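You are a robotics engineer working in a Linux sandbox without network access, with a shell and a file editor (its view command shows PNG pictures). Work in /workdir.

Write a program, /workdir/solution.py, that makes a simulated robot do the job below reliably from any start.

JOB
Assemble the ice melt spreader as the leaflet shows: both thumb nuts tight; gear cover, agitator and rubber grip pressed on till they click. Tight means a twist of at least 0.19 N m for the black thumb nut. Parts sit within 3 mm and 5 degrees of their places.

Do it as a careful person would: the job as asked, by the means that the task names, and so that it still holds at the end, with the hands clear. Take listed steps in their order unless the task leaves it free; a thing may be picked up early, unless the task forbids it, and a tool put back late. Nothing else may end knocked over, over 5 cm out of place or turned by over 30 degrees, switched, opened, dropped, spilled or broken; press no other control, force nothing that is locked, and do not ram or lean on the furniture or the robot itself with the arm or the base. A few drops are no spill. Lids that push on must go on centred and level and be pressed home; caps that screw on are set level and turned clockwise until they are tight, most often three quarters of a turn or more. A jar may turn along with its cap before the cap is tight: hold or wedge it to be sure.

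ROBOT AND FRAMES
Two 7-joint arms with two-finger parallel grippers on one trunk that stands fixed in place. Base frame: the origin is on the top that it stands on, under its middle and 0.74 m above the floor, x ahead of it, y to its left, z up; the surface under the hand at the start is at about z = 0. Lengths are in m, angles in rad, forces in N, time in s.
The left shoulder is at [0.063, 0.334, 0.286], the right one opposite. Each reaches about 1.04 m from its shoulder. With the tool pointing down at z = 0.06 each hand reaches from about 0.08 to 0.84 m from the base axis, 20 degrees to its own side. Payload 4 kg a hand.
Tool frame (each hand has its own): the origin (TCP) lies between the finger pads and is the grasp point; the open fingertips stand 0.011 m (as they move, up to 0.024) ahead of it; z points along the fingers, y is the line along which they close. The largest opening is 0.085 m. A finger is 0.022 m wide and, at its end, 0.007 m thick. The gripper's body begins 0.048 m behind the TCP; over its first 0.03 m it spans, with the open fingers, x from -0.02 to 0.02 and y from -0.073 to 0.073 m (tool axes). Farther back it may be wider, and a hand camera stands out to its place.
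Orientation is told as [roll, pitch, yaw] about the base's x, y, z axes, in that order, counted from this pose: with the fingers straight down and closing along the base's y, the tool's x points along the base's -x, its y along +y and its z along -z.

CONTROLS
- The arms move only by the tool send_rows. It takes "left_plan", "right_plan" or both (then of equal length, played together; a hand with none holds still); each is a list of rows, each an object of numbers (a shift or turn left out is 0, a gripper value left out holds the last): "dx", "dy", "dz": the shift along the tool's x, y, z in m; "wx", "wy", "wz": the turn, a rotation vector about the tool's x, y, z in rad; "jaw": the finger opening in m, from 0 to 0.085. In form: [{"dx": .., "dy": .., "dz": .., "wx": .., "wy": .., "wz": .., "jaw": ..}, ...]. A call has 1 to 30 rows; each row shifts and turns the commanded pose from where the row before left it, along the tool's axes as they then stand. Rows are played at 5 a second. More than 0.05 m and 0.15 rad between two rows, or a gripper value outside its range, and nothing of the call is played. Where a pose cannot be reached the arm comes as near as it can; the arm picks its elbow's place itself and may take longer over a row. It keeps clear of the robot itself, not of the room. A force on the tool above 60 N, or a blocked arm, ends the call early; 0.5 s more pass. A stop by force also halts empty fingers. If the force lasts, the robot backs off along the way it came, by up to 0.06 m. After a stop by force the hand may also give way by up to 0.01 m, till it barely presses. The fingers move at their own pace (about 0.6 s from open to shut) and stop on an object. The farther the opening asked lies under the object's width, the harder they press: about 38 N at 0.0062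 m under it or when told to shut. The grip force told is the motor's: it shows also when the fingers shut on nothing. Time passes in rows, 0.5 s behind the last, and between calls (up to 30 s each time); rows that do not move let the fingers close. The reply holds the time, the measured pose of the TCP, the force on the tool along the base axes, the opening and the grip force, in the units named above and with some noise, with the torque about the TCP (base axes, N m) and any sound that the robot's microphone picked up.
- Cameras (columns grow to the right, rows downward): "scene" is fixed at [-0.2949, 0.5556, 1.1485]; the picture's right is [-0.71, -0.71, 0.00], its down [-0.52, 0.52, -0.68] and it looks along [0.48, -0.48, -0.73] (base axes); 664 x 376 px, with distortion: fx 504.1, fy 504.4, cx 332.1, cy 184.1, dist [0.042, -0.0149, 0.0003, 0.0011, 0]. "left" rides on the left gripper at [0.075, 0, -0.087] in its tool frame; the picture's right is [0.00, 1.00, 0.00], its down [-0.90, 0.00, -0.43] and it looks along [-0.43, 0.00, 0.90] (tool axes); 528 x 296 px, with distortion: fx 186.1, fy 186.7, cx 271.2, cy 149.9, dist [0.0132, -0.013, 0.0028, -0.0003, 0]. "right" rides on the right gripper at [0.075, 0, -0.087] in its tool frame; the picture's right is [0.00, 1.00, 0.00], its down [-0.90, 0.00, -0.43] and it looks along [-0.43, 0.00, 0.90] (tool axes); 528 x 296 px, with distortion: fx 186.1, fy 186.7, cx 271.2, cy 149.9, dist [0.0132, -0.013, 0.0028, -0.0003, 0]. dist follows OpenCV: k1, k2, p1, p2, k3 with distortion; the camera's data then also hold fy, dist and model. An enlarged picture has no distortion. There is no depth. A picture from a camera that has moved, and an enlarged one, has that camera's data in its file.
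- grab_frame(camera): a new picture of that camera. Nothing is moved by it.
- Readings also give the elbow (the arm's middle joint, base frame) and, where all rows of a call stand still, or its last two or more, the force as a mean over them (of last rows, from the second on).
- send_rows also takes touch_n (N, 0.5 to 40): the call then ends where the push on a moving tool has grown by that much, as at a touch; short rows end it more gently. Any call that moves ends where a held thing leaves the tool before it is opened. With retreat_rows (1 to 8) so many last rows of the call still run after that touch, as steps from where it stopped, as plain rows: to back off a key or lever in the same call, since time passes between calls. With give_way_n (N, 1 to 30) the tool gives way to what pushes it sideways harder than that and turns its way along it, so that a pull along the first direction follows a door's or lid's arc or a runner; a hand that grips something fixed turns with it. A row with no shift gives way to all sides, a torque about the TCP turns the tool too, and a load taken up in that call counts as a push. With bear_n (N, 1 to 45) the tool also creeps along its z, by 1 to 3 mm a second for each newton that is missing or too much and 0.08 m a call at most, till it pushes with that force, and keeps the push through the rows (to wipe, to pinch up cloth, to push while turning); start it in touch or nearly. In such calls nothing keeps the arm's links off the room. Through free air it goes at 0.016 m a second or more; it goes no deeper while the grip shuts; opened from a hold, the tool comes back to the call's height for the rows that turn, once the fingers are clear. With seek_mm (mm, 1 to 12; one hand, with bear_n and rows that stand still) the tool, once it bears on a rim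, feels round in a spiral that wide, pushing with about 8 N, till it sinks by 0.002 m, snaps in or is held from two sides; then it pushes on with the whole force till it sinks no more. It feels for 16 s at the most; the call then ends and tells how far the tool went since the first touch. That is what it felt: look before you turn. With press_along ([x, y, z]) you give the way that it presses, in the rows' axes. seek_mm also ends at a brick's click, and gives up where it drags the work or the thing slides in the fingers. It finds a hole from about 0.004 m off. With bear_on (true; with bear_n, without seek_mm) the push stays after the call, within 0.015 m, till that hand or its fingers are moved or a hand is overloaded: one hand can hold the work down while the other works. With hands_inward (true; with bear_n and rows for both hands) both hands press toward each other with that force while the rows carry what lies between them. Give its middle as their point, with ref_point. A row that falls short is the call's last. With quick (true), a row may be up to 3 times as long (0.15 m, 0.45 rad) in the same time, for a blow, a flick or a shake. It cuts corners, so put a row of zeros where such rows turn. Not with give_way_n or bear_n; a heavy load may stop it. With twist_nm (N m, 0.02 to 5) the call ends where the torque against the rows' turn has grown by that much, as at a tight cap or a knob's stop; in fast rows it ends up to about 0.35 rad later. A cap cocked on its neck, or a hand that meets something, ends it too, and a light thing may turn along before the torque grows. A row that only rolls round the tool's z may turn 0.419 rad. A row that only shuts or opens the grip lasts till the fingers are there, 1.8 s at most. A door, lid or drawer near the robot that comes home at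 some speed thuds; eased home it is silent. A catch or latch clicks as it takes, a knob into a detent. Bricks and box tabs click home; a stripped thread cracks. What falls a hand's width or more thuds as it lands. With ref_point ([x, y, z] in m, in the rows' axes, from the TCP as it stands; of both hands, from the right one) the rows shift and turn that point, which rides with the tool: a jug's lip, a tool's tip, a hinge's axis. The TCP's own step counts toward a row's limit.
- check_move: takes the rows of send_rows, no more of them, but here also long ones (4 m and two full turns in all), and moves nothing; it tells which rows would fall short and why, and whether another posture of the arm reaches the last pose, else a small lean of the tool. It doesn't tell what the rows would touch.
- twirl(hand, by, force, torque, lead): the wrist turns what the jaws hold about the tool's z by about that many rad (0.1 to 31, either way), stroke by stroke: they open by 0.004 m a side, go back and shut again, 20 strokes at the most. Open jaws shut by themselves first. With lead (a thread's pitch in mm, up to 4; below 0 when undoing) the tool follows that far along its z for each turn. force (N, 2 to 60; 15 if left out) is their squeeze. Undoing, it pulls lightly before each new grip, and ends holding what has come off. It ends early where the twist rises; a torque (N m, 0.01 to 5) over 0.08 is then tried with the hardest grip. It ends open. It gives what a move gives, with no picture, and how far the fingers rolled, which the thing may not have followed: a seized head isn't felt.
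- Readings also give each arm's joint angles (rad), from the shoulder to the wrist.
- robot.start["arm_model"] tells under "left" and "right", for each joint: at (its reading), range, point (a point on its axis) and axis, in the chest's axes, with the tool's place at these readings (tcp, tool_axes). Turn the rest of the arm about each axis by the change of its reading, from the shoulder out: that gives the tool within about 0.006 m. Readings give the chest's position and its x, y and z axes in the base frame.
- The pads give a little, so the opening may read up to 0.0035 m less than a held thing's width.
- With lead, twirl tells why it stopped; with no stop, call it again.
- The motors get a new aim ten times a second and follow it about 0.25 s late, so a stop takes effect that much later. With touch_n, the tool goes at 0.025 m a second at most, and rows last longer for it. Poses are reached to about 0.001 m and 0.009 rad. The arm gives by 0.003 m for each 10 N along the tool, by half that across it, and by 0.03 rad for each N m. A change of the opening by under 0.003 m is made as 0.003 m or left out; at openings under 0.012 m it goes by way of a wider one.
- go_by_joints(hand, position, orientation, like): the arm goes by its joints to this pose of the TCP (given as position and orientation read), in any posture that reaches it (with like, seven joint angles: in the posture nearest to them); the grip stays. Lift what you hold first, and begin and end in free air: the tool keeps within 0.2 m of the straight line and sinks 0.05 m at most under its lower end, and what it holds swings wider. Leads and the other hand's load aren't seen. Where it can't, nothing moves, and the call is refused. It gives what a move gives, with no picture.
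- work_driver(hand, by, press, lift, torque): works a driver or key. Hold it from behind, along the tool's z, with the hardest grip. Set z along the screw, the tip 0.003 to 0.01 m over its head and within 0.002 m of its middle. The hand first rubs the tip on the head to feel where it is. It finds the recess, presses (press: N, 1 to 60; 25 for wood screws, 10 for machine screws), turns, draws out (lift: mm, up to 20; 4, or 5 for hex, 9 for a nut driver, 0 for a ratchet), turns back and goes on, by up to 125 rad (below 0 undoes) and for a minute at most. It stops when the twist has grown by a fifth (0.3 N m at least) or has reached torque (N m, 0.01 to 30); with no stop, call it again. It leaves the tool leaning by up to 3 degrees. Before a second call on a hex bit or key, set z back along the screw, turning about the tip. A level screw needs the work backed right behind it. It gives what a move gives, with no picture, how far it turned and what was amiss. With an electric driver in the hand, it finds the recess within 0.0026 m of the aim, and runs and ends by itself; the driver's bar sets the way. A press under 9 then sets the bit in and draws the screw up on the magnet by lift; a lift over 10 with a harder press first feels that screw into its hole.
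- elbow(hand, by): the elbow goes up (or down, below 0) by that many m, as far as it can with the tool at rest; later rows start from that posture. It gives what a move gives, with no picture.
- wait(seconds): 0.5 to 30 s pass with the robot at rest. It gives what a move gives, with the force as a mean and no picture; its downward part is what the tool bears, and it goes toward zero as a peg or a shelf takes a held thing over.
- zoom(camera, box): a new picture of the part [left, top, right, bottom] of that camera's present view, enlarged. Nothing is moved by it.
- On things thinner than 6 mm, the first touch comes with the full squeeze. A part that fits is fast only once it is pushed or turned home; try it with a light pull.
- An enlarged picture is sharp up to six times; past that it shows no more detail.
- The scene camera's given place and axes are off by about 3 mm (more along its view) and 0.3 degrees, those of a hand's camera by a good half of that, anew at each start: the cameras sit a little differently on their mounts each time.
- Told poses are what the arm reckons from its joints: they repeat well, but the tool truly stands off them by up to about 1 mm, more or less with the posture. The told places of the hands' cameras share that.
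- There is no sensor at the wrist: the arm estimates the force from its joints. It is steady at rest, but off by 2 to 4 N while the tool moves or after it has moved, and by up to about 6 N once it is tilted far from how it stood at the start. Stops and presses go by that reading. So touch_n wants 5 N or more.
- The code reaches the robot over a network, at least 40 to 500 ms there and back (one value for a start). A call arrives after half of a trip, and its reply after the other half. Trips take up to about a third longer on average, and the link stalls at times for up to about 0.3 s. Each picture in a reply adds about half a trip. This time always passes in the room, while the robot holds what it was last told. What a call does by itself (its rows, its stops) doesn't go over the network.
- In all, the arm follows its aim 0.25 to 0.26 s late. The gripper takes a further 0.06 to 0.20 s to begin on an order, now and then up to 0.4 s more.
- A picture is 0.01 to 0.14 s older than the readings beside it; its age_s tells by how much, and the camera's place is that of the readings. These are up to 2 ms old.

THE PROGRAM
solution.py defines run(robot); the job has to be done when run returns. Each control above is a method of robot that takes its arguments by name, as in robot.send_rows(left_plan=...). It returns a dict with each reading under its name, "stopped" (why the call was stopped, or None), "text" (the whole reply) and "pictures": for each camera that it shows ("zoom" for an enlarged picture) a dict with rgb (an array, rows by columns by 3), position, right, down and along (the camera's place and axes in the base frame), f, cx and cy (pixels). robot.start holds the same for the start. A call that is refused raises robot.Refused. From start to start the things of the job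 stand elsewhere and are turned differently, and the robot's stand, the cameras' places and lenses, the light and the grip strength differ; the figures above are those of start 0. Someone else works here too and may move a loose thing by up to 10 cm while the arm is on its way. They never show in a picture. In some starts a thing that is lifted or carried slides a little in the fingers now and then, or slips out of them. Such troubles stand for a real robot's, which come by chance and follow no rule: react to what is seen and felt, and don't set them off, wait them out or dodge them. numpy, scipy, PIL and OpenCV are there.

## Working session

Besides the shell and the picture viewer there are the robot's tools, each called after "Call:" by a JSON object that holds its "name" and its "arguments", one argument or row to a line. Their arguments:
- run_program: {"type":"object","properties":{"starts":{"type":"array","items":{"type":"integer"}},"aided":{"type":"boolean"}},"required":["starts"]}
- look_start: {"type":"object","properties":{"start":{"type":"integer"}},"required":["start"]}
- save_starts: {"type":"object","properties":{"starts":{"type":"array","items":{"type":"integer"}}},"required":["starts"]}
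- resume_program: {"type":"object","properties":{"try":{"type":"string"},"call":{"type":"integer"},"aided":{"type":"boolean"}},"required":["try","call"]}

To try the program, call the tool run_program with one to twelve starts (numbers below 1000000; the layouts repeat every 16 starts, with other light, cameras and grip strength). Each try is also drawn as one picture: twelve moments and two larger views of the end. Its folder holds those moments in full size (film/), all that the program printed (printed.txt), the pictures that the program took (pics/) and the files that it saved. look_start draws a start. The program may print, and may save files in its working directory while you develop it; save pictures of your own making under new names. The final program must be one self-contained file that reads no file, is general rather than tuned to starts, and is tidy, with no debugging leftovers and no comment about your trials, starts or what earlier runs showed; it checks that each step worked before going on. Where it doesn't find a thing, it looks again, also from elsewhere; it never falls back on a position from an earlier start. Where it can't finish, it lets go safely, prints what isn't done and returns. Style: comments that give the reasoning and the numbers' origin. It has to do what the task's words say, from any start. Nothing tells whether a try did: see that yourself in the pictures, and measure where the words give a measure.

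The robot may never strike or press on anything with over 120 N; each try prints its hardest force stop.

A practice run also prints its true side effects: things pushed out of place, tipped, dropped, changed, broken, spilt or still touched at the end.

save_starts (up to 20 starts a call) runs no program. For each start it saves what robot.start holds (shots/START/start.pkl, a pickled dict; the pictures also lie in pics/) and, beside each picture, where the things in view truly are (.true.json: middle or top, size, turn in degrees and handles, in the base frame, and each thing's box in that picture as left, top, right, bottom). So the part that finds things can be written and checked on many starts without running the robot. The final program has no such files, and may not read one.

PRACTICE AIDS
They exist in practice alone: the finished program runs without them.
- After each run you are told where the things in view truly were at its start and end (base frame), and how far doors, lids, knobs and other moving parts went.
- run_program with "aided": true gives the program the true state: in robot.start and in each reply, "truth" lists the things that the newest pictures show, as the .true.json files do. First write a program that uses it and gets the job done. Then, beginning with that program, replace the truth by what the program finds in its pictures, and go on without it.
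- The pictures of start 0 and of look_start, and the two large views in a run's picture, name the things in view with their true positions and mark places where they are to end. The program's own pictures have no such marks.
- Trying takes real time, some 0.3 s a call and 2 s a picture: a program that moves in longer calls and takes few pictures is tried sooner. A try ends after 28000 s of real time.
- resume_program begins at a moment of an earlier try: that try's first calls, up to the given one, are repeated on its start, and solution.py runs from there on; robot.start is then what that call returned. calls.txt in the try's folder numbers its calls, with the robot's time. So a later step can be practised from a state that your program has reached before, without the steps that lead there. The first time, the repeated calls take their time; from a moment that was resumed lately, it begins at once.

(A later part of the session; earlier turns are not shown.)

Call:
{"name": "resume_program", "arguments": {
  "try": "074_start333",
  "call": 129,
  "aided": true
}}

```text
start 333: the program ran to its end; ended at 220 s after 8 calls; force stops 0; side effects: none; picture: runs/075_start333/film.png
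truly, at the start (base frame, m): spreader body middle [0.265, -0.3, 0.061], turned 3.0 degrees; gear spindle middle [0.543, -0.023, 0.064], turned -121.0 degrees; gear crank middle [0.189, -0.394, 0.025], turned 179.0 degrees; spinner disc middle [0.254, 0.085, 0.011], turned 139.0 degrees; hopper deck middle [0.409, 0.108, 0.009], turned 175.0 degrees; flow disc middle [0.371, -0.019, 0.01], turned -125.0 degrees; hopper middle [0.576, -0.663, 0.04], turned -145.0 degrees; lump sieve middle [0.28, -0.572, 0.012], turned -119.0 degrees; gear cover middle [0.35, -0.119, 0.018], turned 40.0 degrees; black thumb nut middle [0.21, -0.035, 0.008], turned -33.0 degrees; black thumb nut middle [0.444, -0.147, 0.008], turned 119.0 degrees; agitator middle [0.492, -0.208, 0.009], turned 102.0 degrees; rubber grip middle [0.423, -0.482, 0.015], turned -84.0 degrees; crank rest middle [0.51, -0.447, 0.027], turned -90.0 degrees; spindle holder middle [0.543, -0.023, 0.008], turned -121.0 degrees; spreader leaflet middle [0.671, -0.313, 0.133], turned -86.0 degrees
truly, at the end (base frame, m): spreader body middle [0.265, -0.3, 0.061], turned 3.0 degrees; gear spindle middle [0.291, -0.298, 0.084], turned -148.0 degrees; gear crank middle [0.352, -0.296, 0.044], turned 3.0 degrees; spinner disc middle [0.254, 0.085, 0.011], turned 139.0 degrees; hopper deck middle [0.409, 0.108, 0.009], turned 175.0 degrees; flow disc middle [0.371, -0.019, 0.01], turned -125.0 degrees; hopper middle [0.576, -0.663, 0.04], turned -145.0 degrees; lump sieve middle [0.28, -0.572, 0.012], turned -119.0 degrees; gear cover middle [0.35, -0.119, 0.018], turned 40.0 degrees; black thumb nut middle [0.21, -0.035, 0.008], turned -33.0 degrees; black thumb nut middle [0.444, -0.147, 0.008], turned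 119.0 degrees; agitator middle [0.492, -0.208, 0.009], turned 102.0 degrees; rubber grip middle [0.423, -0.482, 0.015], turned -84.0 degrees; crank rest middle [0.51, -0.447, 0.027], turned -90.0 degrees; spreader leaflet middle [0.671, -0.313, 0.133], turned -86.0 degrees; spindle holder middle [0.543, -0.023, 0.008], turned -121.0 degrees
{'name': 'spreader body', 'centre': [0.265, -0.3, 0.061], 'size': [0.196, 0.1, 0.122], 'yaw': 3.0, 'tilt': 0, 'foot_top_z': [0.0, 0.122]}
{'name': 'gear spindle', 'centre': [0.291, -0.298, 0.084], 'size': [0.024, 0.024, 0.117], 'yaw': -148.0, 'tilt': 0, 'foot_top_z': [0.025, 0.142]}
{'name': 'gear crank', 'centre': [0.352, -0.296, 0.044], 'size': [0.092, 0.041, 0.064], 'yaw': 3.0, 'tilt': 9, 'foot_top_z': [0.005, 0.083]}
```

```bash
cd /workdir && cat runs/075_start333/log.txt | grep -v '^  \[' ; RAW=1 python3 dev/show.py runs/075_start333 2 1.0 1; ls runs/075_start333/pics | head; grep -n "def body_shape" -A22 src/b_parts.py
```

```text
n1 side s0.00 d 0.0 0.0 0.0 r 0.0 0.0 0.0
side 1 views
156_right.json
156_right.png
163_zoom.json
163_zoom.png
12:def body_shape():
13-    s = Shape(2.5).box(-63, 71, -49, 49, 1, 21).box(-123, -63, -18, 18, 1, 21)
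14-    for at in POSTS:
15-        s.tube(5.8, 50, 110, at).tube(6.5, 21, 50, at, wall=False).ring(5.8, 110, at)
16-        if at in STUDS:
17-            s.tube(4, 110, 121, at).ring(4, 120.8, at).ring(3.1, 122, at)
18-        else:
19-            s.tube(3.8, 110, 116.5, at).ring(3.8, 116.4, at)
20-    s.tube(8.8, 30, 109, GRIP_POST).ring(7, 111.3, GRIP_POST)
21-    # The gearbox's walls and the fork, each with a notch for the crank's axle.
22-    for y in (-1, 1):
23-        s.box(-26, 40, 27 * y, 31 * y, 21, 56).box(35.5, 40, 4.5 * y, 31 * y, 21, 56)
24-        s.box(65.3, 70.4, 4.5 * y, 10 * y, 21, 56).loop(65.3, 70.4, 4.6 * y, 10 * y, 56)
25-        s.line((35.4, 7 * y, 55.8), (35.4, 26 * y, 55.8)).line((39.8, 7 * y, 55.8), (39.8, 30 * y, 55.8))
26-        s.line((-22, 27 * y, 55.8), (35, 27 * y, 55.8)).line((-26, 31 * y, 55.4), (39, 31 * y, 55.4))
27-    s.box(-26, -22.5, -31, 31, 21, 56).box(35.5, 40, -5, 5, 21, 46).box(65.3, 70.4, -5, 5, 21, 46)
28-    s.line((-22.5, -26, 55.8), (-22.5, 26, 55.8)).line((-26.2, -30, 55.8), (-26.2, 30, 55.8))
29-    return s.tube(7.8, 21, 35, hole=4.6, wall=False).ring(7.8, 35).ring(5.3, 35)
30-
31-
32-def spindle_shape(faces=(19,)):
33-    """The teeth are outlined on these faces of the gear; the lower one shows only while the spindle lies."""
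34-    s = Shape(2.0).tube(3.95, 19, 114).tube(3.95, 0, 10).tube(10, 10, 19, wall=False).ring(3.9, 19.2)
```

View /tmp/a.png

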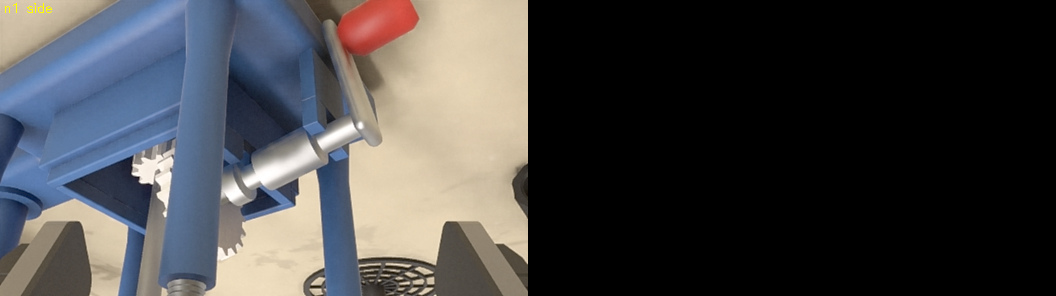

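```bash
cd /workdir && wc -l src/*.py && cat src/i_steps.py
```

```text
   273 src/a_geom.py
   146 src/b_parts.py
   222 src/c_vision.py
   129 src/d_arm.py
   388 src/e_motion.py
   380 src/f_table.py
   356 src/g_search.py
   141 src/h_plan.py
   523 src/i_steps.py
  2558 total


# ---------------------------------------------------------------- taking a part and putting it in

DITHER = [np.array([np.cos(2.4 * i), np.sin(2.4 * i), 0]) * 0.4 * MM * np.sqrt(max(i - 1, 0)) for i in range(11)]
PITCH = 1.25 * MM   # the studs are M8
TIGHT = 0.23        # N m: the 0.19 asked for, and the noise in the mean of three readings


class Bench(Planner):
    """The assembling of the spreader."""

    def __init__(self, robot):
        super().__init__(robot)
        self.busy = self.hands[0]       # the hand that has worked last

    # -- measuring the assembly

    def fit_body(self, views, radius=5 * MM, without=None):
        """Finds the assembly anew in close views. The table's height is free, as each posture errs."""
        shape, others = self.assembly(without), [(without.shape, without.pose)] if without else []
        freedom = np.array([3 * MM, 3 * MM, 0.5 * MM, 0.002, 0.002, 0.03])
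        level = upright(*self.body.pose[:2, 3], heading(self.body.pose))
        # It shows three quarters of its edges as a rule. With fewer, it may have been pushed farther.
        share, T = 0, level
        for radius, spins in ((radius, np.array([0, -1, 1]) * radius / 0.1), (30 * MM, np.arange(-8, 9) * 3 * DEG)):
            if share < 0.68:
                found = locate(views, shape, level, freedom, lambda T: T @ shift(z=0.06), radius, spins, others)
                share, T = found if found[0] > share + 0.05 else (share, T)
        note('body', share, T, level, views, shape, others)  # DEV
        # Close pictures may show little more than the part in the hand, and then they prove nothing.
        latest, count = support(views[-2:], shape, T, others)
        if share < SURE or (count > 50 and latest < SURE):
            self.body.lost = True
            raise Trouble('the spreader body is not where it was')
        self.set_body(T)

    def look_at_body(self, hand, point):
        """A picture of the whole assembly, and a closer one of the place around point."""
        outline = apply(self.body.pose, self.assembly().outline())
        return [hand.look(outline, 5 * MM), hand.look(point, 30 * MM)]

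    def fit_spindle(self, views):
        """The spindle stands loose in its bushing, so its lean is measured for itself."""
        spindle = self.parts[0]
        others = [(self.assembly(spindle), self.body.pose)]
        pivot = self.body.pose @ shift(z=30 * MM)
        fits = []
        for x, y in grid(0.05, 0.025)[:, :2] if len(self.mounted()) < 3 else [(0, 0)]:
            guess = nudge(self.body.pose @ spindle.seat, (0, 0, 0, x, y, 0), pivot)
            T = refine(views, spindle.shape, guess, (0.2 * MM, 0.2 * MM, 0.3 * MM, 0.02, 0.02, 0), pivot, others)
            fits.append((support(views, spindle.shape, T, others)[0], T))
        share, T = max(fits, key=lambda fit: fit[0])
        note('spindle', share, T, self.body.pose @ spindle.seat, views, spindle.shape, others, (0, 0, 0.117))  # DEV
        if share > SURE:
            spindle.pose, spindle.fitted = T, inv(self.body.pose) @ T

    # -- taking

    def fit_part(self, part, views, radius):
        spins = np.array([0, -1, 1]) * radius / 0.08 if part.period or lean(part.pose) > 0.1 else (0.0,)
        others = self.around(part, part.centre())
        share, T = locate(views, part.shape, part.pose, part.freedom(), part.fit_frame, radius, spins, others)
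        note(part.name, share, T, part.pose, views, part.shape, others)  # DEV
        if support(views[-1:], part.shape, T, others)[0] < SURE:
            part.lost = True
            raise Trouble(f'the {part.name} is not where it was')
        part.pose = T
        # Closer by, the fingers hide the ends by which a part differs from its look-alike.
        if radius > 10 * MM and part.fitted is None:
            part.pose = self.right_way_round(part, part.shape, views, T, others)
            if part.pose is not T:
                raise Trouble(f'the {part.name} lies the other way round')

    def grip(self, hand, part, grasp):
        """Goes down on a part, looking at it from three heights, and shuts the fingers on it."""
        hand.travel(raised(part.pose @ grasp.pose, HOVER), [part.pose @ grasp.pose])
        views = []
        for height, radius in ((HOVER, 14 * MM), (0.035, 4 * MM), (0.0, 2 * MM)):
            if height == HOVER:
                hand.calibrate()
                hand.jaws(part.opening(grasp))
            elif height > 0:
                hand.reach(raised(part.pose @ grasp.pose, height))
            else:
                hand.reach(part.pose @ grasp.pose, step=4 * MM, within=0.8 * MM)
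            views = views[-1:] + [hand.look(apply(part.pose, part.outline), radius + 4 * MM)]
            self.fit_part(part, views, radius)
        hand.jaws(max(grasp.width - 9 * MM, 0))
        say(f'width {hand.width / MM:.1f} of {grasp.width / MM:.1f}')  # DEV
        if not hand.jaw + 1.2 * MM < hand.width < grasp.width + 3 * MM:
            part.lost = True
            raise Trouble(f'the {part.name} is not between the fingers')

    def take(self, hand, part, grasp):
        """Grips a part and finds how it sits in the fingers."""
        self.grip(hand, part, grasp)
        # The fingers bring what they grip to their middle, and it still stands as high as before.
        hold = inv(hand.tool) @ part.pose
        part.pose = hand.tool @ shift(y=-(hold @ grasp.pose)[1, 3]) @ hold
        hand.held, hand.hold, hand.grasp, part.fitted = part, inv(hand.tool) @ part.pose, grasp, None
        views = [hand.look(apply(part.pose, part.outline), 5 * MM).bare()]
        T = refine(views, hand.held_shape(), part.pose, (1 * MM, 1 * MM, 0.1 * MM, 0.01, 0.01, 0.05), part.fit_frame(part.pose),
                   self.around(part, part.centre()))
        note('gripped', support(views, hand.held_shape(), T, self.around(part, part.centre()))[0], T, part.pose, views, hand.held_shape(), self.around(part, part.centre()), axes=hand.tool)  # DEV
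        hand.hold = hand.first_hold = inv(hand.tool) @ T

    def lift(self, hand):
        hand.move(raised(hand.aim, 0.02), step=5 * MM)
        hand.move(raised(hand.aim, HOVER - 0.02))

    def fit_hold(self, hand, views=()):
        """Measures how the part sits in the fingers. One camera cannot tell a shift along its line of
        sight, so the fit keeps to the hold known so far unless the part has plainly slid or swung down."""
        part = hand.held
        hand.settle()
        known, shape = hand.tool @ hand.first_hold, hand.held_shape()
        views = [view.bare() for view in (hand.look(apply(known, part.outline), 10 * MM), *views)]
        others = [(self.assembly(), self.body.pose)]
        pads = hand.tool @ shift(z=fingertip(hand.width) - 5 * MM)
        frame = shift(*pads[:3, 3])
        freedom = (0.3 * MM, 0.3 * MM, 1.5 * MM, 0.02, 0.02, 0.04)
        down = unit(pads[2, 1] * pads[:3, 1] - UP)
        swings = [nudge(known, (0, 0, 0, 0, angle, 0), pads) for angle in np.arange(-7, 8) * 3 * DEG]
        slid = sweep(views[:1], shape, swings, np.arange(-8, 22)[:, None] * MM * down, 1.5 * MM, others)
        fits = [refine(views, shape, T, freedom, frame, others) for _, T in [(0, known)] + slid]
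        shares = [support(views, shape, T, others)[0] for T in fits]
        best = int(np.argmax(np.array(shares) + 0.1 * (np.arange(len(fits)) == 0)))
        note('hold' + ' SLID' * (best > 0), shares[best], fits[best], known, views, shape, others, axes=hand.tool)  # DEV
        if shares[best] < SURE:
            raise Askew(f'the {part.name} is askew in the fingers')
        part.pose, hand.hold = fits[best], inv(hand.tool) @ fits[best]
        if best > 0:
            hand.first_hold = hand.hold

    # -- putting in

    def target(self, part, seat):
        """The point on the assembly that the part meets first."""
        return apply(self.body.pose, seat[:3, 3] + part.guides[0] * UP + 24 * MM * UP * (part.name == 'gear cover'))

    def viewpoint(self, hand, part, seat):
        """A pose near the one over the seat from which the camera sees past the part in the hand."""
        over = raised(self.body.pose @ seat @ inv(hand.hold), self.over_seat(part, seat))
        spot = self.target(part, seat)
        ring = spot + grid(12 * MM, 4 * MM)
        toward = unit((spot - hand.camera(over, hand.width).eye) * (1, 1, 0))
        across = np.cross(UP, toward)
        options = []
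        for ahead, side, up in itertools.product((0, 0.02, 0.04, 0.06, 0.08), (0, -0.03, 0.03), (0.005, 0.03, 0.06)):
            T = shift(*(ahead * toward + side * across + up * UP)) @ over
            seen = hand.camera(T, hand.width, hand.load()).clear(ring).mean()
            options.append((0.3 * (1 - seen) + ahead + 1.5 * abs(side) + up, T))
        for _, T in sorted(options, key=lambda option: option[0]):
            q = hand.arm.solve(T, 0.15)
            if q is not None and hand.clearance(q, hand.width, load=(part, hand.hold)) > 4 * MM:
                return T
        raise Trouble(f'there is no room to look at the place of the {part.name}')

    def bring(self, hand, part, seat):
        """Carries the part to a little above its first guide, measuring both on the way."""
        hand.travel(self.viewpoint(hand, part, seat), [self.body.pose @ seat @ inv(hand.hold)])
        self.fit_hold(hand)
        if not part.usable(hand.hold):
            raise Askew(f'the {part.name} has slid in the fingers')
        views = self.look_at_body(hand, self.target(part, seat))
        self.fit_body(views, 12 * MM)
        if part.on_spindle:
            self.fit_spindle(views)
        hand.reach(raised(self.body.pose @ seat @ inv(hand.hold), self.over_seat(part, seat)))
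        if self.over_seat(part, seat) > part.guides[0] + 0.03:
            hand.reach(raised(self.body.pose @ seat @ inv(hand.hold), part.guides[0] + 0.02))
        views += self.look_at_body(hand, self.target(part, seat))
        self.fit_body(views, 2 * MM)
        if part.on_spindle:
            self.fit_spindle(views)

    def sight(self, hand):
        """Measures the assembly and the part in the same pictures, so that the camera's errors drop out."""
        part = hand.held
        hand.settle()
        views = [hand.look(apply(self.body.pose, self.assembly().outline()), 5 * MM),
                 hand.look(apply(part.pose, part.outline), 20 * MM)]
        self.fit_body(views, 2 * MM)
        self.fit_hold(hand, views)

    def height(self, hand, seat):
        """How far the part in the hand is above its seat."""
        return hand.held.pose[2, 3] - (self.body.pose @ seat)[2, 3]

    def lower(self, hand, depth, force=6, step=1.5 * MM):
        """Goes down by depth or till the part touches. Tells whether it touched."""
        return bool(hand.move(raised(hand.aim, -depth), step=step, touch_n=force)['stopped'])

    def goal(self, part, seat, guide):
        """The part's pose where it meets this guide; the first may be the top of the leaning spindle."""
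        T = raised(self.body.pose @ seat, guide)
        if part.on_spindle and guide == part.guides[0]:
            T[:2, 3] = apply(self.parts[0].pose, (0, 0, 117 * MM))[:2]
        return T

    def show(self, hand, part, seat, guide, label):  # DEV
        G = self.goal(part, seat, guide); B = self.body.pose[:3, :3]  # DEV
        say(f'{label} h {self.height(hand, seat) / MM:.1f} off {f1(((part.pose - G)[:3, 3] @ B)[:2])} rot {f1(rotvec(part.pose @ inv(G)) @ B, 1 / DEG)}')  # DEV

    def pass_guide(self, hand, part, seat, guide):
        """Brings the part past a guide. Where it lands on it, it is lifted and tried a little aside."""
        # The spindle's chamfer finds a hole from 1.5 mm off, so the tries may lie farther apart there.
        spread = 2.5 if part.on_spindle and guide == part.guides[0] else 1
        for attempt, aside in enumerate(DITHER):
            goal = shift(*spread * aside) @ self.goal(part, seat, guide)
            hand.reach(raised(goal, 2.5 * MM) @ inv(hand.hold), step=3 * MM, point=hand.hold[:3, 3], within=0.4 * MM)
            touched = self.lower(hand, 2.5 * MM + min(4.5 * MM, guide), force=6 + 2 * (attempt > 1), step=0.8 * MM)
            self.show(hand, part, seat, guide, f'  {guide / MM:.0f} ' + ('touch' if touched else 'free'))  # DEV
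            # A nut does not slip over its stud: its thread starts at the very top.
            if isinstance(part, Nut) or self.height(hand, seat) < guide - 2.5 * MM:
                return
            if attempt % 3 == 0:
                self.sight(hand)
                self.show(hand, part, seat, guide, '  seen')  # DEV
        part.lead = 0.0     # it may be the wrong way round after all
        raise Trouble(f'the {part.name} does not go on')

    def hook_on(self, hand, cover, seat):
        """The cover's skirt has 0.3 mm of play on the gearbox, less than the arm can aim. So it is tipped
        by 3 degrees, its low corner is hooked over the gearbox's and drawn against it, which lines the two
        up, and then it is swung level."""
        for side in (-1, 1) * 3:
            out = unit(np.array([-1.0, side, 0]))       # the crank's gear keeps the spindle from leaning to +x
            tip = turn(*np.cross(UP, out) * 3 * DEG)
            start, *moves = (raised(self.body.pose @ seat, height * MM) @ shift(*out * aside * MM) @ T @ inv(hand.hold)
                             for height, aside, T in ((11, 1.7, tip), (5.2, 1.7, tip), (5.2, -1, tip), (1.5, -1, np.eye(4))))
            hand.reach(start, step=3 * MM, point=hand.hold[:3, 3], within=0.5 * MM, force=18)
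            for T in moves:
                hand.move(T, step=0.6 * MM, still=1, touch_n=16)
            self.show(hand, cover, seat, 6 * MM, '  hooked')  # DEV
            if cover.clicked or self.height(hand, seat) < 4.4 * MM:
                return
            hand.move(raised(hand.aim, 7 * MM), step=2 * MM)
            self.sight(hand)
        raise Trouble(f'the {cover.name} does not go on')

    def put_in(self, hand, part, seat):
        """Threads the part over its guides."""
        self.bring(hand, part, seat)
        for guide in part.guides:
            if self.height(hand, seat) > guide + 0.03:
                self.lower(hand, self.height(hand, seat) - guide - 8 * MM, step=3 * MM)
                self.sight(hand)
                self.show(hand, part, seat, guide, '  seen')  # DEV
            if isinstance(part, Cover) and guide == part.guides[1]:
                self.hook_on(hand, part, seat)
            else:
                self.pass_guide(hand, part, seat, guide)

    def put_home(self, hand, part, seat):
        """Brings the part down onto its seat, presses or screws it fast, and lets go.
        Gives the height above the seat at which it was felt to stop."""
        if self.height(hand, seat) > 0.025:
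            hand.move(raised(self.body.pose @ seat, 15 * MM) @ inv(hand.hold), step=3 * MM, touch_n=6)
        if not isinstance(part, Nut):
            self.lower(hand, self.height(hand, seat) + 5 * MM)
            self.show(hand, part, seat, 0, 'seat')  # DEV
        for force in (20, 34) if part.clicks else ():
            if not part.clicked:
                self.lower(hand, self.height(hand, seat) + 0.014, force)
                hand.move(hand.tool, still=1)
                self.show(hand, part, seat, 0, f"pressed {force} {part.clicked}")  # DEV
        felt = self.height(hand, seat)
        hand.held, part.fitted = None, inv(self.body.pose) @ part.pose
        if isinstance(part, Nut):
            self.screw_down(hand, part)
        else:
            hand.jaws(hand.width + 7 * MM)
        hand.move(raised(hand.aim, 0.01), step=5 * MM)
        hand.move(raised(hand.aim, 0.05))
        return felt

    def measure(self, hand, part, seat, sure=SURE):
        """Finds a part that has been let go at or somewhat above its seat. Gives its offset from that."""
        views = self.look_at_body(hand, part.centre())
        self.fit_body(views, without=part)
        others, goal = [(self.assembly(part), self.body.pose)], self.body.pose @ seat
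        spins = [spun(goal, angle, goal[:3, 3]) for angle in np.arange(-3, 4) * 4 * DEG * part.stands]
        guesses = sweep(views, part.shape, spins, np.arange(0, part.guides[0] + 3 * MM, MM)[:, None] * UP, 1.5 * MM, others, 2)
        fits = [refine(views, part.shape, T, (0.7 * MM, 0.7 * MM, 2 * MM, 0.03, 0.03, 0.1), part.fit_frame(T), others)
                for _, T in [(0, goal)] + guesses]
        share, T = max(((support(views, part.shape, T, others)[0] + 0.03 * (T is fits[0]), T) for T in fits), key=FIRST)
        note('check', share, T, goal, views, part.shape, others, axes=self.body.pose)  # DEV
        if share < sure:
            part.fall()
            raise Trouble(f'the {part.name} is not at its place')
        part.pose, part.fitted, part.lost, part.fallen = T, inv(self.body.pose) @ T, False, False
        return (T - goal)[:3, 3], rotvec(T @ inv(goal))

    # -- the thumb nuts

    def screw_down(self, hand, nut):
        """Runs the nut down its stud, some six turns, and tightens it."""
        first = heading(hand.aim @ DOWN) + nut.swing
        for _ in range(8):
            # One short stroke at a time keeps the elbow and the camera within the room that was planned for.
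            for _ in range(6):
                stroke = wrap(heading(hand.aim @ DOWN) - first) + 2 * nut.swing
                # With this light squeeze the fingers slip on a seated nut before they could turn the body along.
                stopped = hand.call('twirl', hand=hand.name, by=stroke, force=12, torque=0.08, lead=PITCH / MM)['stopped']
                hand.aim = hand.tool
                hand.jaws(nut.width + 14 * MM)
                hand.move(hand.aim @ turn(z=wrap(heading(hand.aim @ DOWN) - first)))
                if stopped:
                    break
            height = self.measure(hand, nut, nut.seat)[0][2]
            say(f"twirled {str(stopped)[:40]} h {height / MM:.1f} q {f1(hand.q, 1, 2)}")  # DEV
            if height > nut.guides[0] + 2 * MM:
                raise Trouble(f'the {nut.name} has not caught its thread')
            axis = raised(self.body.pose @ nut.seat, max(height, 0))[:3, 3]
            hand.reach(upright(*axis[:2], first, axis[2]) @ pinch(0, nut.width, nut.tips + 1), within=0.6 * MM)
            if height < (4 * MM if stopped else 0.5 * MM) and self.tighten(hand, nut):
                return
        raise Trouble(f'the {nut.name} does not get tight')

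    def tighten(self, hand, nut):
        """Turns the nut on with the hardest grip, and tells whether the twist has reached TIGHT.

        Under a slow twist the body creeps round on the table, whereas it stands up to brisk strokes of
        0.4 N m, the more so as the hand bears down on it by 3 mm. The twist is read at rest after each
        stroke, as it is too noisy while the arm moves; by then it has eased, so the reading errs low."""

        def stroke():
            hand.move(hand.aim @ turn(z=0.099))
            return hand.twist

        idle, twists = np.mean([stroke() for _ in range(6)]), []
        hand.jaws(0)
        if hand.width < nut.width - 5 * MM:
            raise Trouble(f'the {nut.name} is not between the fingers')
        hand.move(raised(hand.aim, -3 * MM), step=1.5 * MM)
        # Weak fingers slip and bite again on each of the nut's 12 lobes; 16 strokes pass three of those.
        while len(twists) < 16 and np.sum(twists[-3:]) < 3 * TIGHT:
            twists.append(stroke() - idle)
        stroke()        # one more, for good measure
        say(f'grip {hand.reply[hand.name + "_finger_force"]:.0f} idle {idle:.2f} twists', f1(twists, 1, 2), f'Fz {hand.force[2]:.0f}')  # DEV
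        hand.move(raised(hand.aim, 3 * MM), step=1.5 * MM)
        hand.jaws(nut.width + 14 * MM)
        hand.move(hand.aim @ turn(z=-0.099 * len(twists)))
        return np.sum(twists[-3:]) >= 3 * TIGHT or np.mean(sorted(twists)[-6:]) >= TIGHT

    # -- the whole job

    def set_down(self, hand, T):
        """Puts the part in the hand down on the table at the pose T."""
        part = hand.held
        hand.travel(raised(T @ inv(hand.hold), HOVER), [T @ inv(hand.hold)])
        with contextlib.suppress(Askew):
            self.fit_hold(hand)
        hand.reach(raised(T @ inv(hand.hold), 15 * MM))
        self.lower(hand, 30 * MM)
        part.pose, hand.held = part.lying(part.pose), None
        hand.jaws(hand.width + 16 * MM)
        hand.move(raised(hand.aim, HOVER))
        # On its side it may roll or tip, and a part that has been righted may yet be upside down.
        if part.fallen or part.tipped(T) > 8 * DEG:
            part.fall()
            self.rise(hand)

    def carry(self, part, hand, grasp, T):
        say(f'== {part.name}: carried by {hand.name}, tilts {lean(part.pose @ grasp.pose @ DOWN) / DEG:.0f} {lean(T @ grasp.pose @ DOWN) / DEG:.0f} w {grasp.width / MM:.0f} cost {grasp.cost:.1f} to {f1(T[:2, 3], n=0)} lean {lean(part.pose) / DEG:.0f} -> {lean(T) / DEG:.0f}')  # DEV
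        self.busy = hand
        self.take(hand, part, grasp._replace(fits=False))
        self.lift(hand)
        self.set_down(hand, T)

    def put_aside(self, hand):
        """Frees a hand of its part, on whatever free spot it reaches."""
        part, takes = hand.held, [(0, hand, hand.grasp._replace(pose=inv(hand.hold)))]
        self.passages.clear()
        # If the part has slid up or swung, the fingertips reach the table first, and it is let go just above.
        for rest, height in itertools.product(part.stages(part.pose), (0, 6 * MM, 12 * MM)):
            for options in filter(None, self.put_downs(part, takes, raised(rest, height))):
                return self.set_down(hand, options[0][-1])
        raise Trouble(f'there is no room to put the {part.name} down')

    def push_body(self, hand, grasp, T):
        self.grip(hand, self.body, grasp)
        hand.move(T @ inv(self.body.pose) @ hand.aim, step=4 * MM, touch_n=20)
        self.set_body(hand.tool @ inv(grasp.pose))
        hand.jaws(self.body.opening(grasp))
        self.lift(hand)
        self.fit_body(self.look_at_body(hand, self.body.centre()), 12 * MM)

    def fetch(self, part):
        """Takes a part up with the hand and the grasp that put it in best."""
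        for _ in range(4):
            if part.fallen:
                self.carry(part, *self.righting(part))
                self.find([part])
        self.passages.clear()
        cost, hand, grasp = (0, None, None) if part.fallen else self.plan(part, part.pose)
        # Setting a part down and taking it anew is worth it where the hand would lean far.
        detour = cost > AWKWARD and not part.is_on() and (self.detour(part, EASY) or self.detour(part, min(cost - 1, 9)))
        if detour:
            self.carry(part, *detour)
            self.passages.clear()
            cost, hand, grasp = self.plan(part, part.pose)
        if hand is None:
            raise Trouble(f'no hand can bring the {part.name} to its place')
        say(f'== {part.name}: {hand.name}, tilt {np.degrees(lean(part.pose @ grasp.pose @ DOWN)):.0f} cost {cost:.1f}')  # DEV
        self.busy = hand
        self.take(hand, part, grasp)

    def install(self, part):
        """One attempt at a part, from wherever it is: on the table, in a hand, or not quite in its place."""
        self.find([self.body])
        # A part that slips right over its seat falls onto it.
        if part.lost and part.fallen and norm((inv(self.body.pose) @ part.pose - part.seat)[:2, 3]) < 10 * MM:
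            with contextlib.suppress(Trouble):
                part.pose = self.body.pose @ self.nearest_seat(part)
                self.measure(self.busy, part, self.nearest_seat(part), part.plain)
        self.find([part, self.body])
        push = None if self.body.placed else self.better_stand()
        if push:
            self.busy = push[0]
            self.push_body(*push)
        self.body.placed = True
        was_on = part.is_on()
        if not self.busy.held:
            self.fetch(part)
        hand = self.busy
        cost, seat = self.best_seat(hand, part, hand.grasp)
        if was_on:
            seat = self.nearest_seat(part)
            angle = rotvec(self.body.pose @ seat @ inv(part.pose))[2] if part.period else 0
            hand.move(spun(hand.aim, angle, part.pose[:3, 3]), touch_n=8)
        elif cost == np.inf:
            raise Askew(f'the {part.name} cannot be put in as it is held')
        else:
            self.lift(hand)
            self.put_in(hand, part, seat)
        felt = self.put_home(hand, part, seat)
        offset, turned = self.measure(hand, part, seat)
        say(f'checked {f1(offset)} rot {f1(turned, 1 / DEG)}')  # DEV
        if part.clicks and not part.clicked:
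            raise Trouble(f'the {part.name} has not clicked')
        # Touch tells the height to 2 mm and a look from above to 3 mm, whereas a part that has caught
        # on something stands at least 6 mm too high.
        low = part.clicked or (min(felt, offset[2]) < 3 * MM and offset[2] < 6 * MM)
        if not low or norm(offset[:2]) > 2.5 * MM:
            raise Trouble(f'the {part.name} is not home')
        # Five degrees are allowed. From 2.8 on it is worth one try to do better, if the hand has room.
        self.passages.clear()
        angle = abs(turned[2]) if part.period else 0
        if angle > 4 * DEG or angle > 2.8 * DEG and not was_on and self.plan(part, part.pose)[1]:
            raise Trouble(f'the {part.name} is turned')
        part.fitted = seat
        if part is self.parts[0]:
            part.set_shape(spindle_shape(faces=()))
        hand.jaws(WIDE)

    def rise(self, hand):
        """Takes a hand straight up out of its work, letting go of all but a part that it carries."""
        hand.settle()
        hand.aim = hand.tool
        if hand.held and hand.held.clicked:
            hand.held.fitted, hand.held = inv(self.body.pose) @ hand.held.pose, None
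        if not hand.held:
            hand.jaws(hand.width + 8 * MM)
        work = [self.body, *self.parts]
        for _ in range(8):
            free = hand.clearance(hand.q, hand.width, load=hand.held and (hand.held, hand.hold)) > 0.04 and hand.tool[2, 3] > 0.2
            # The arm stays under the shelf.
            q = hand.arm.solve(raised(hand.aim, 0.04), 0.05)
            if free or q is None or hand.clearance(q, hand.width, work) < min(hand.clearance(hand.q, hand.width, work) - 2 * MM, 0.01):
                break
            hand.move(raised(hand.aim, 0.04), step=0.01)
        if not hand.held:
            hand.jaws(WIDE)

    def fit(self, part):
        """Gets a part into its place; after each mishap it goes on from what is then seen."""
        trouble = None
        for attempt in range(12):
            try:
                if trouble:
                    self.rise(self.busy)
                    self.mishaps[self.busy, part] = min(2 * self.mishaps[self.busy, part] + 0.4, 5)
                    if self.busy.held and (isinstance(trouble, Askew) or attempt % 2 == 0 or not self.busy.grasp.fits):
                        self.put_aside(self.busy)
                return self.install(part)
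            except Trouble as found:
                trouble = found
                print(f'Mishap: {trouble}.')
                log('MISHAP', trouble, traceback.format_exc())  # DEV
        raise trouble

    def withdraw(self):
        """Leaves the hands empty and clear of the work."""
        hand = self.busy
        with contextlib.suppress(Trouble):
            self.rise(hand)
            if hand.held:
                self.put_aside(hand)
        with contextlib.suppress(Trouble):
            if hand.held:
                self.lower(hand, hand.tool[2, 3], step=5 * MM)
                hand.held = None
            self.rise(hand)


def run(robot):
    bench = Bench(robot)
    STATE['bench'] = bench; load_truth(robot)  # DEV
    left = list(bench.parts)
    try:
        bench.find_leaflet()
        bench.search(bench.missing(), apply(bench.leaflet.pose, (-0.35, 0, 0)))
        while left:
            bench.fit(left[0])
            left.pop(0)
    except Trouble as trouble:
        print(f'Given up, as {trouble}. Not fitted: {", ".join(part.name for part in left)}.')
    else:
        print('The spreader is assembled.')
    bench.withdraw()
```

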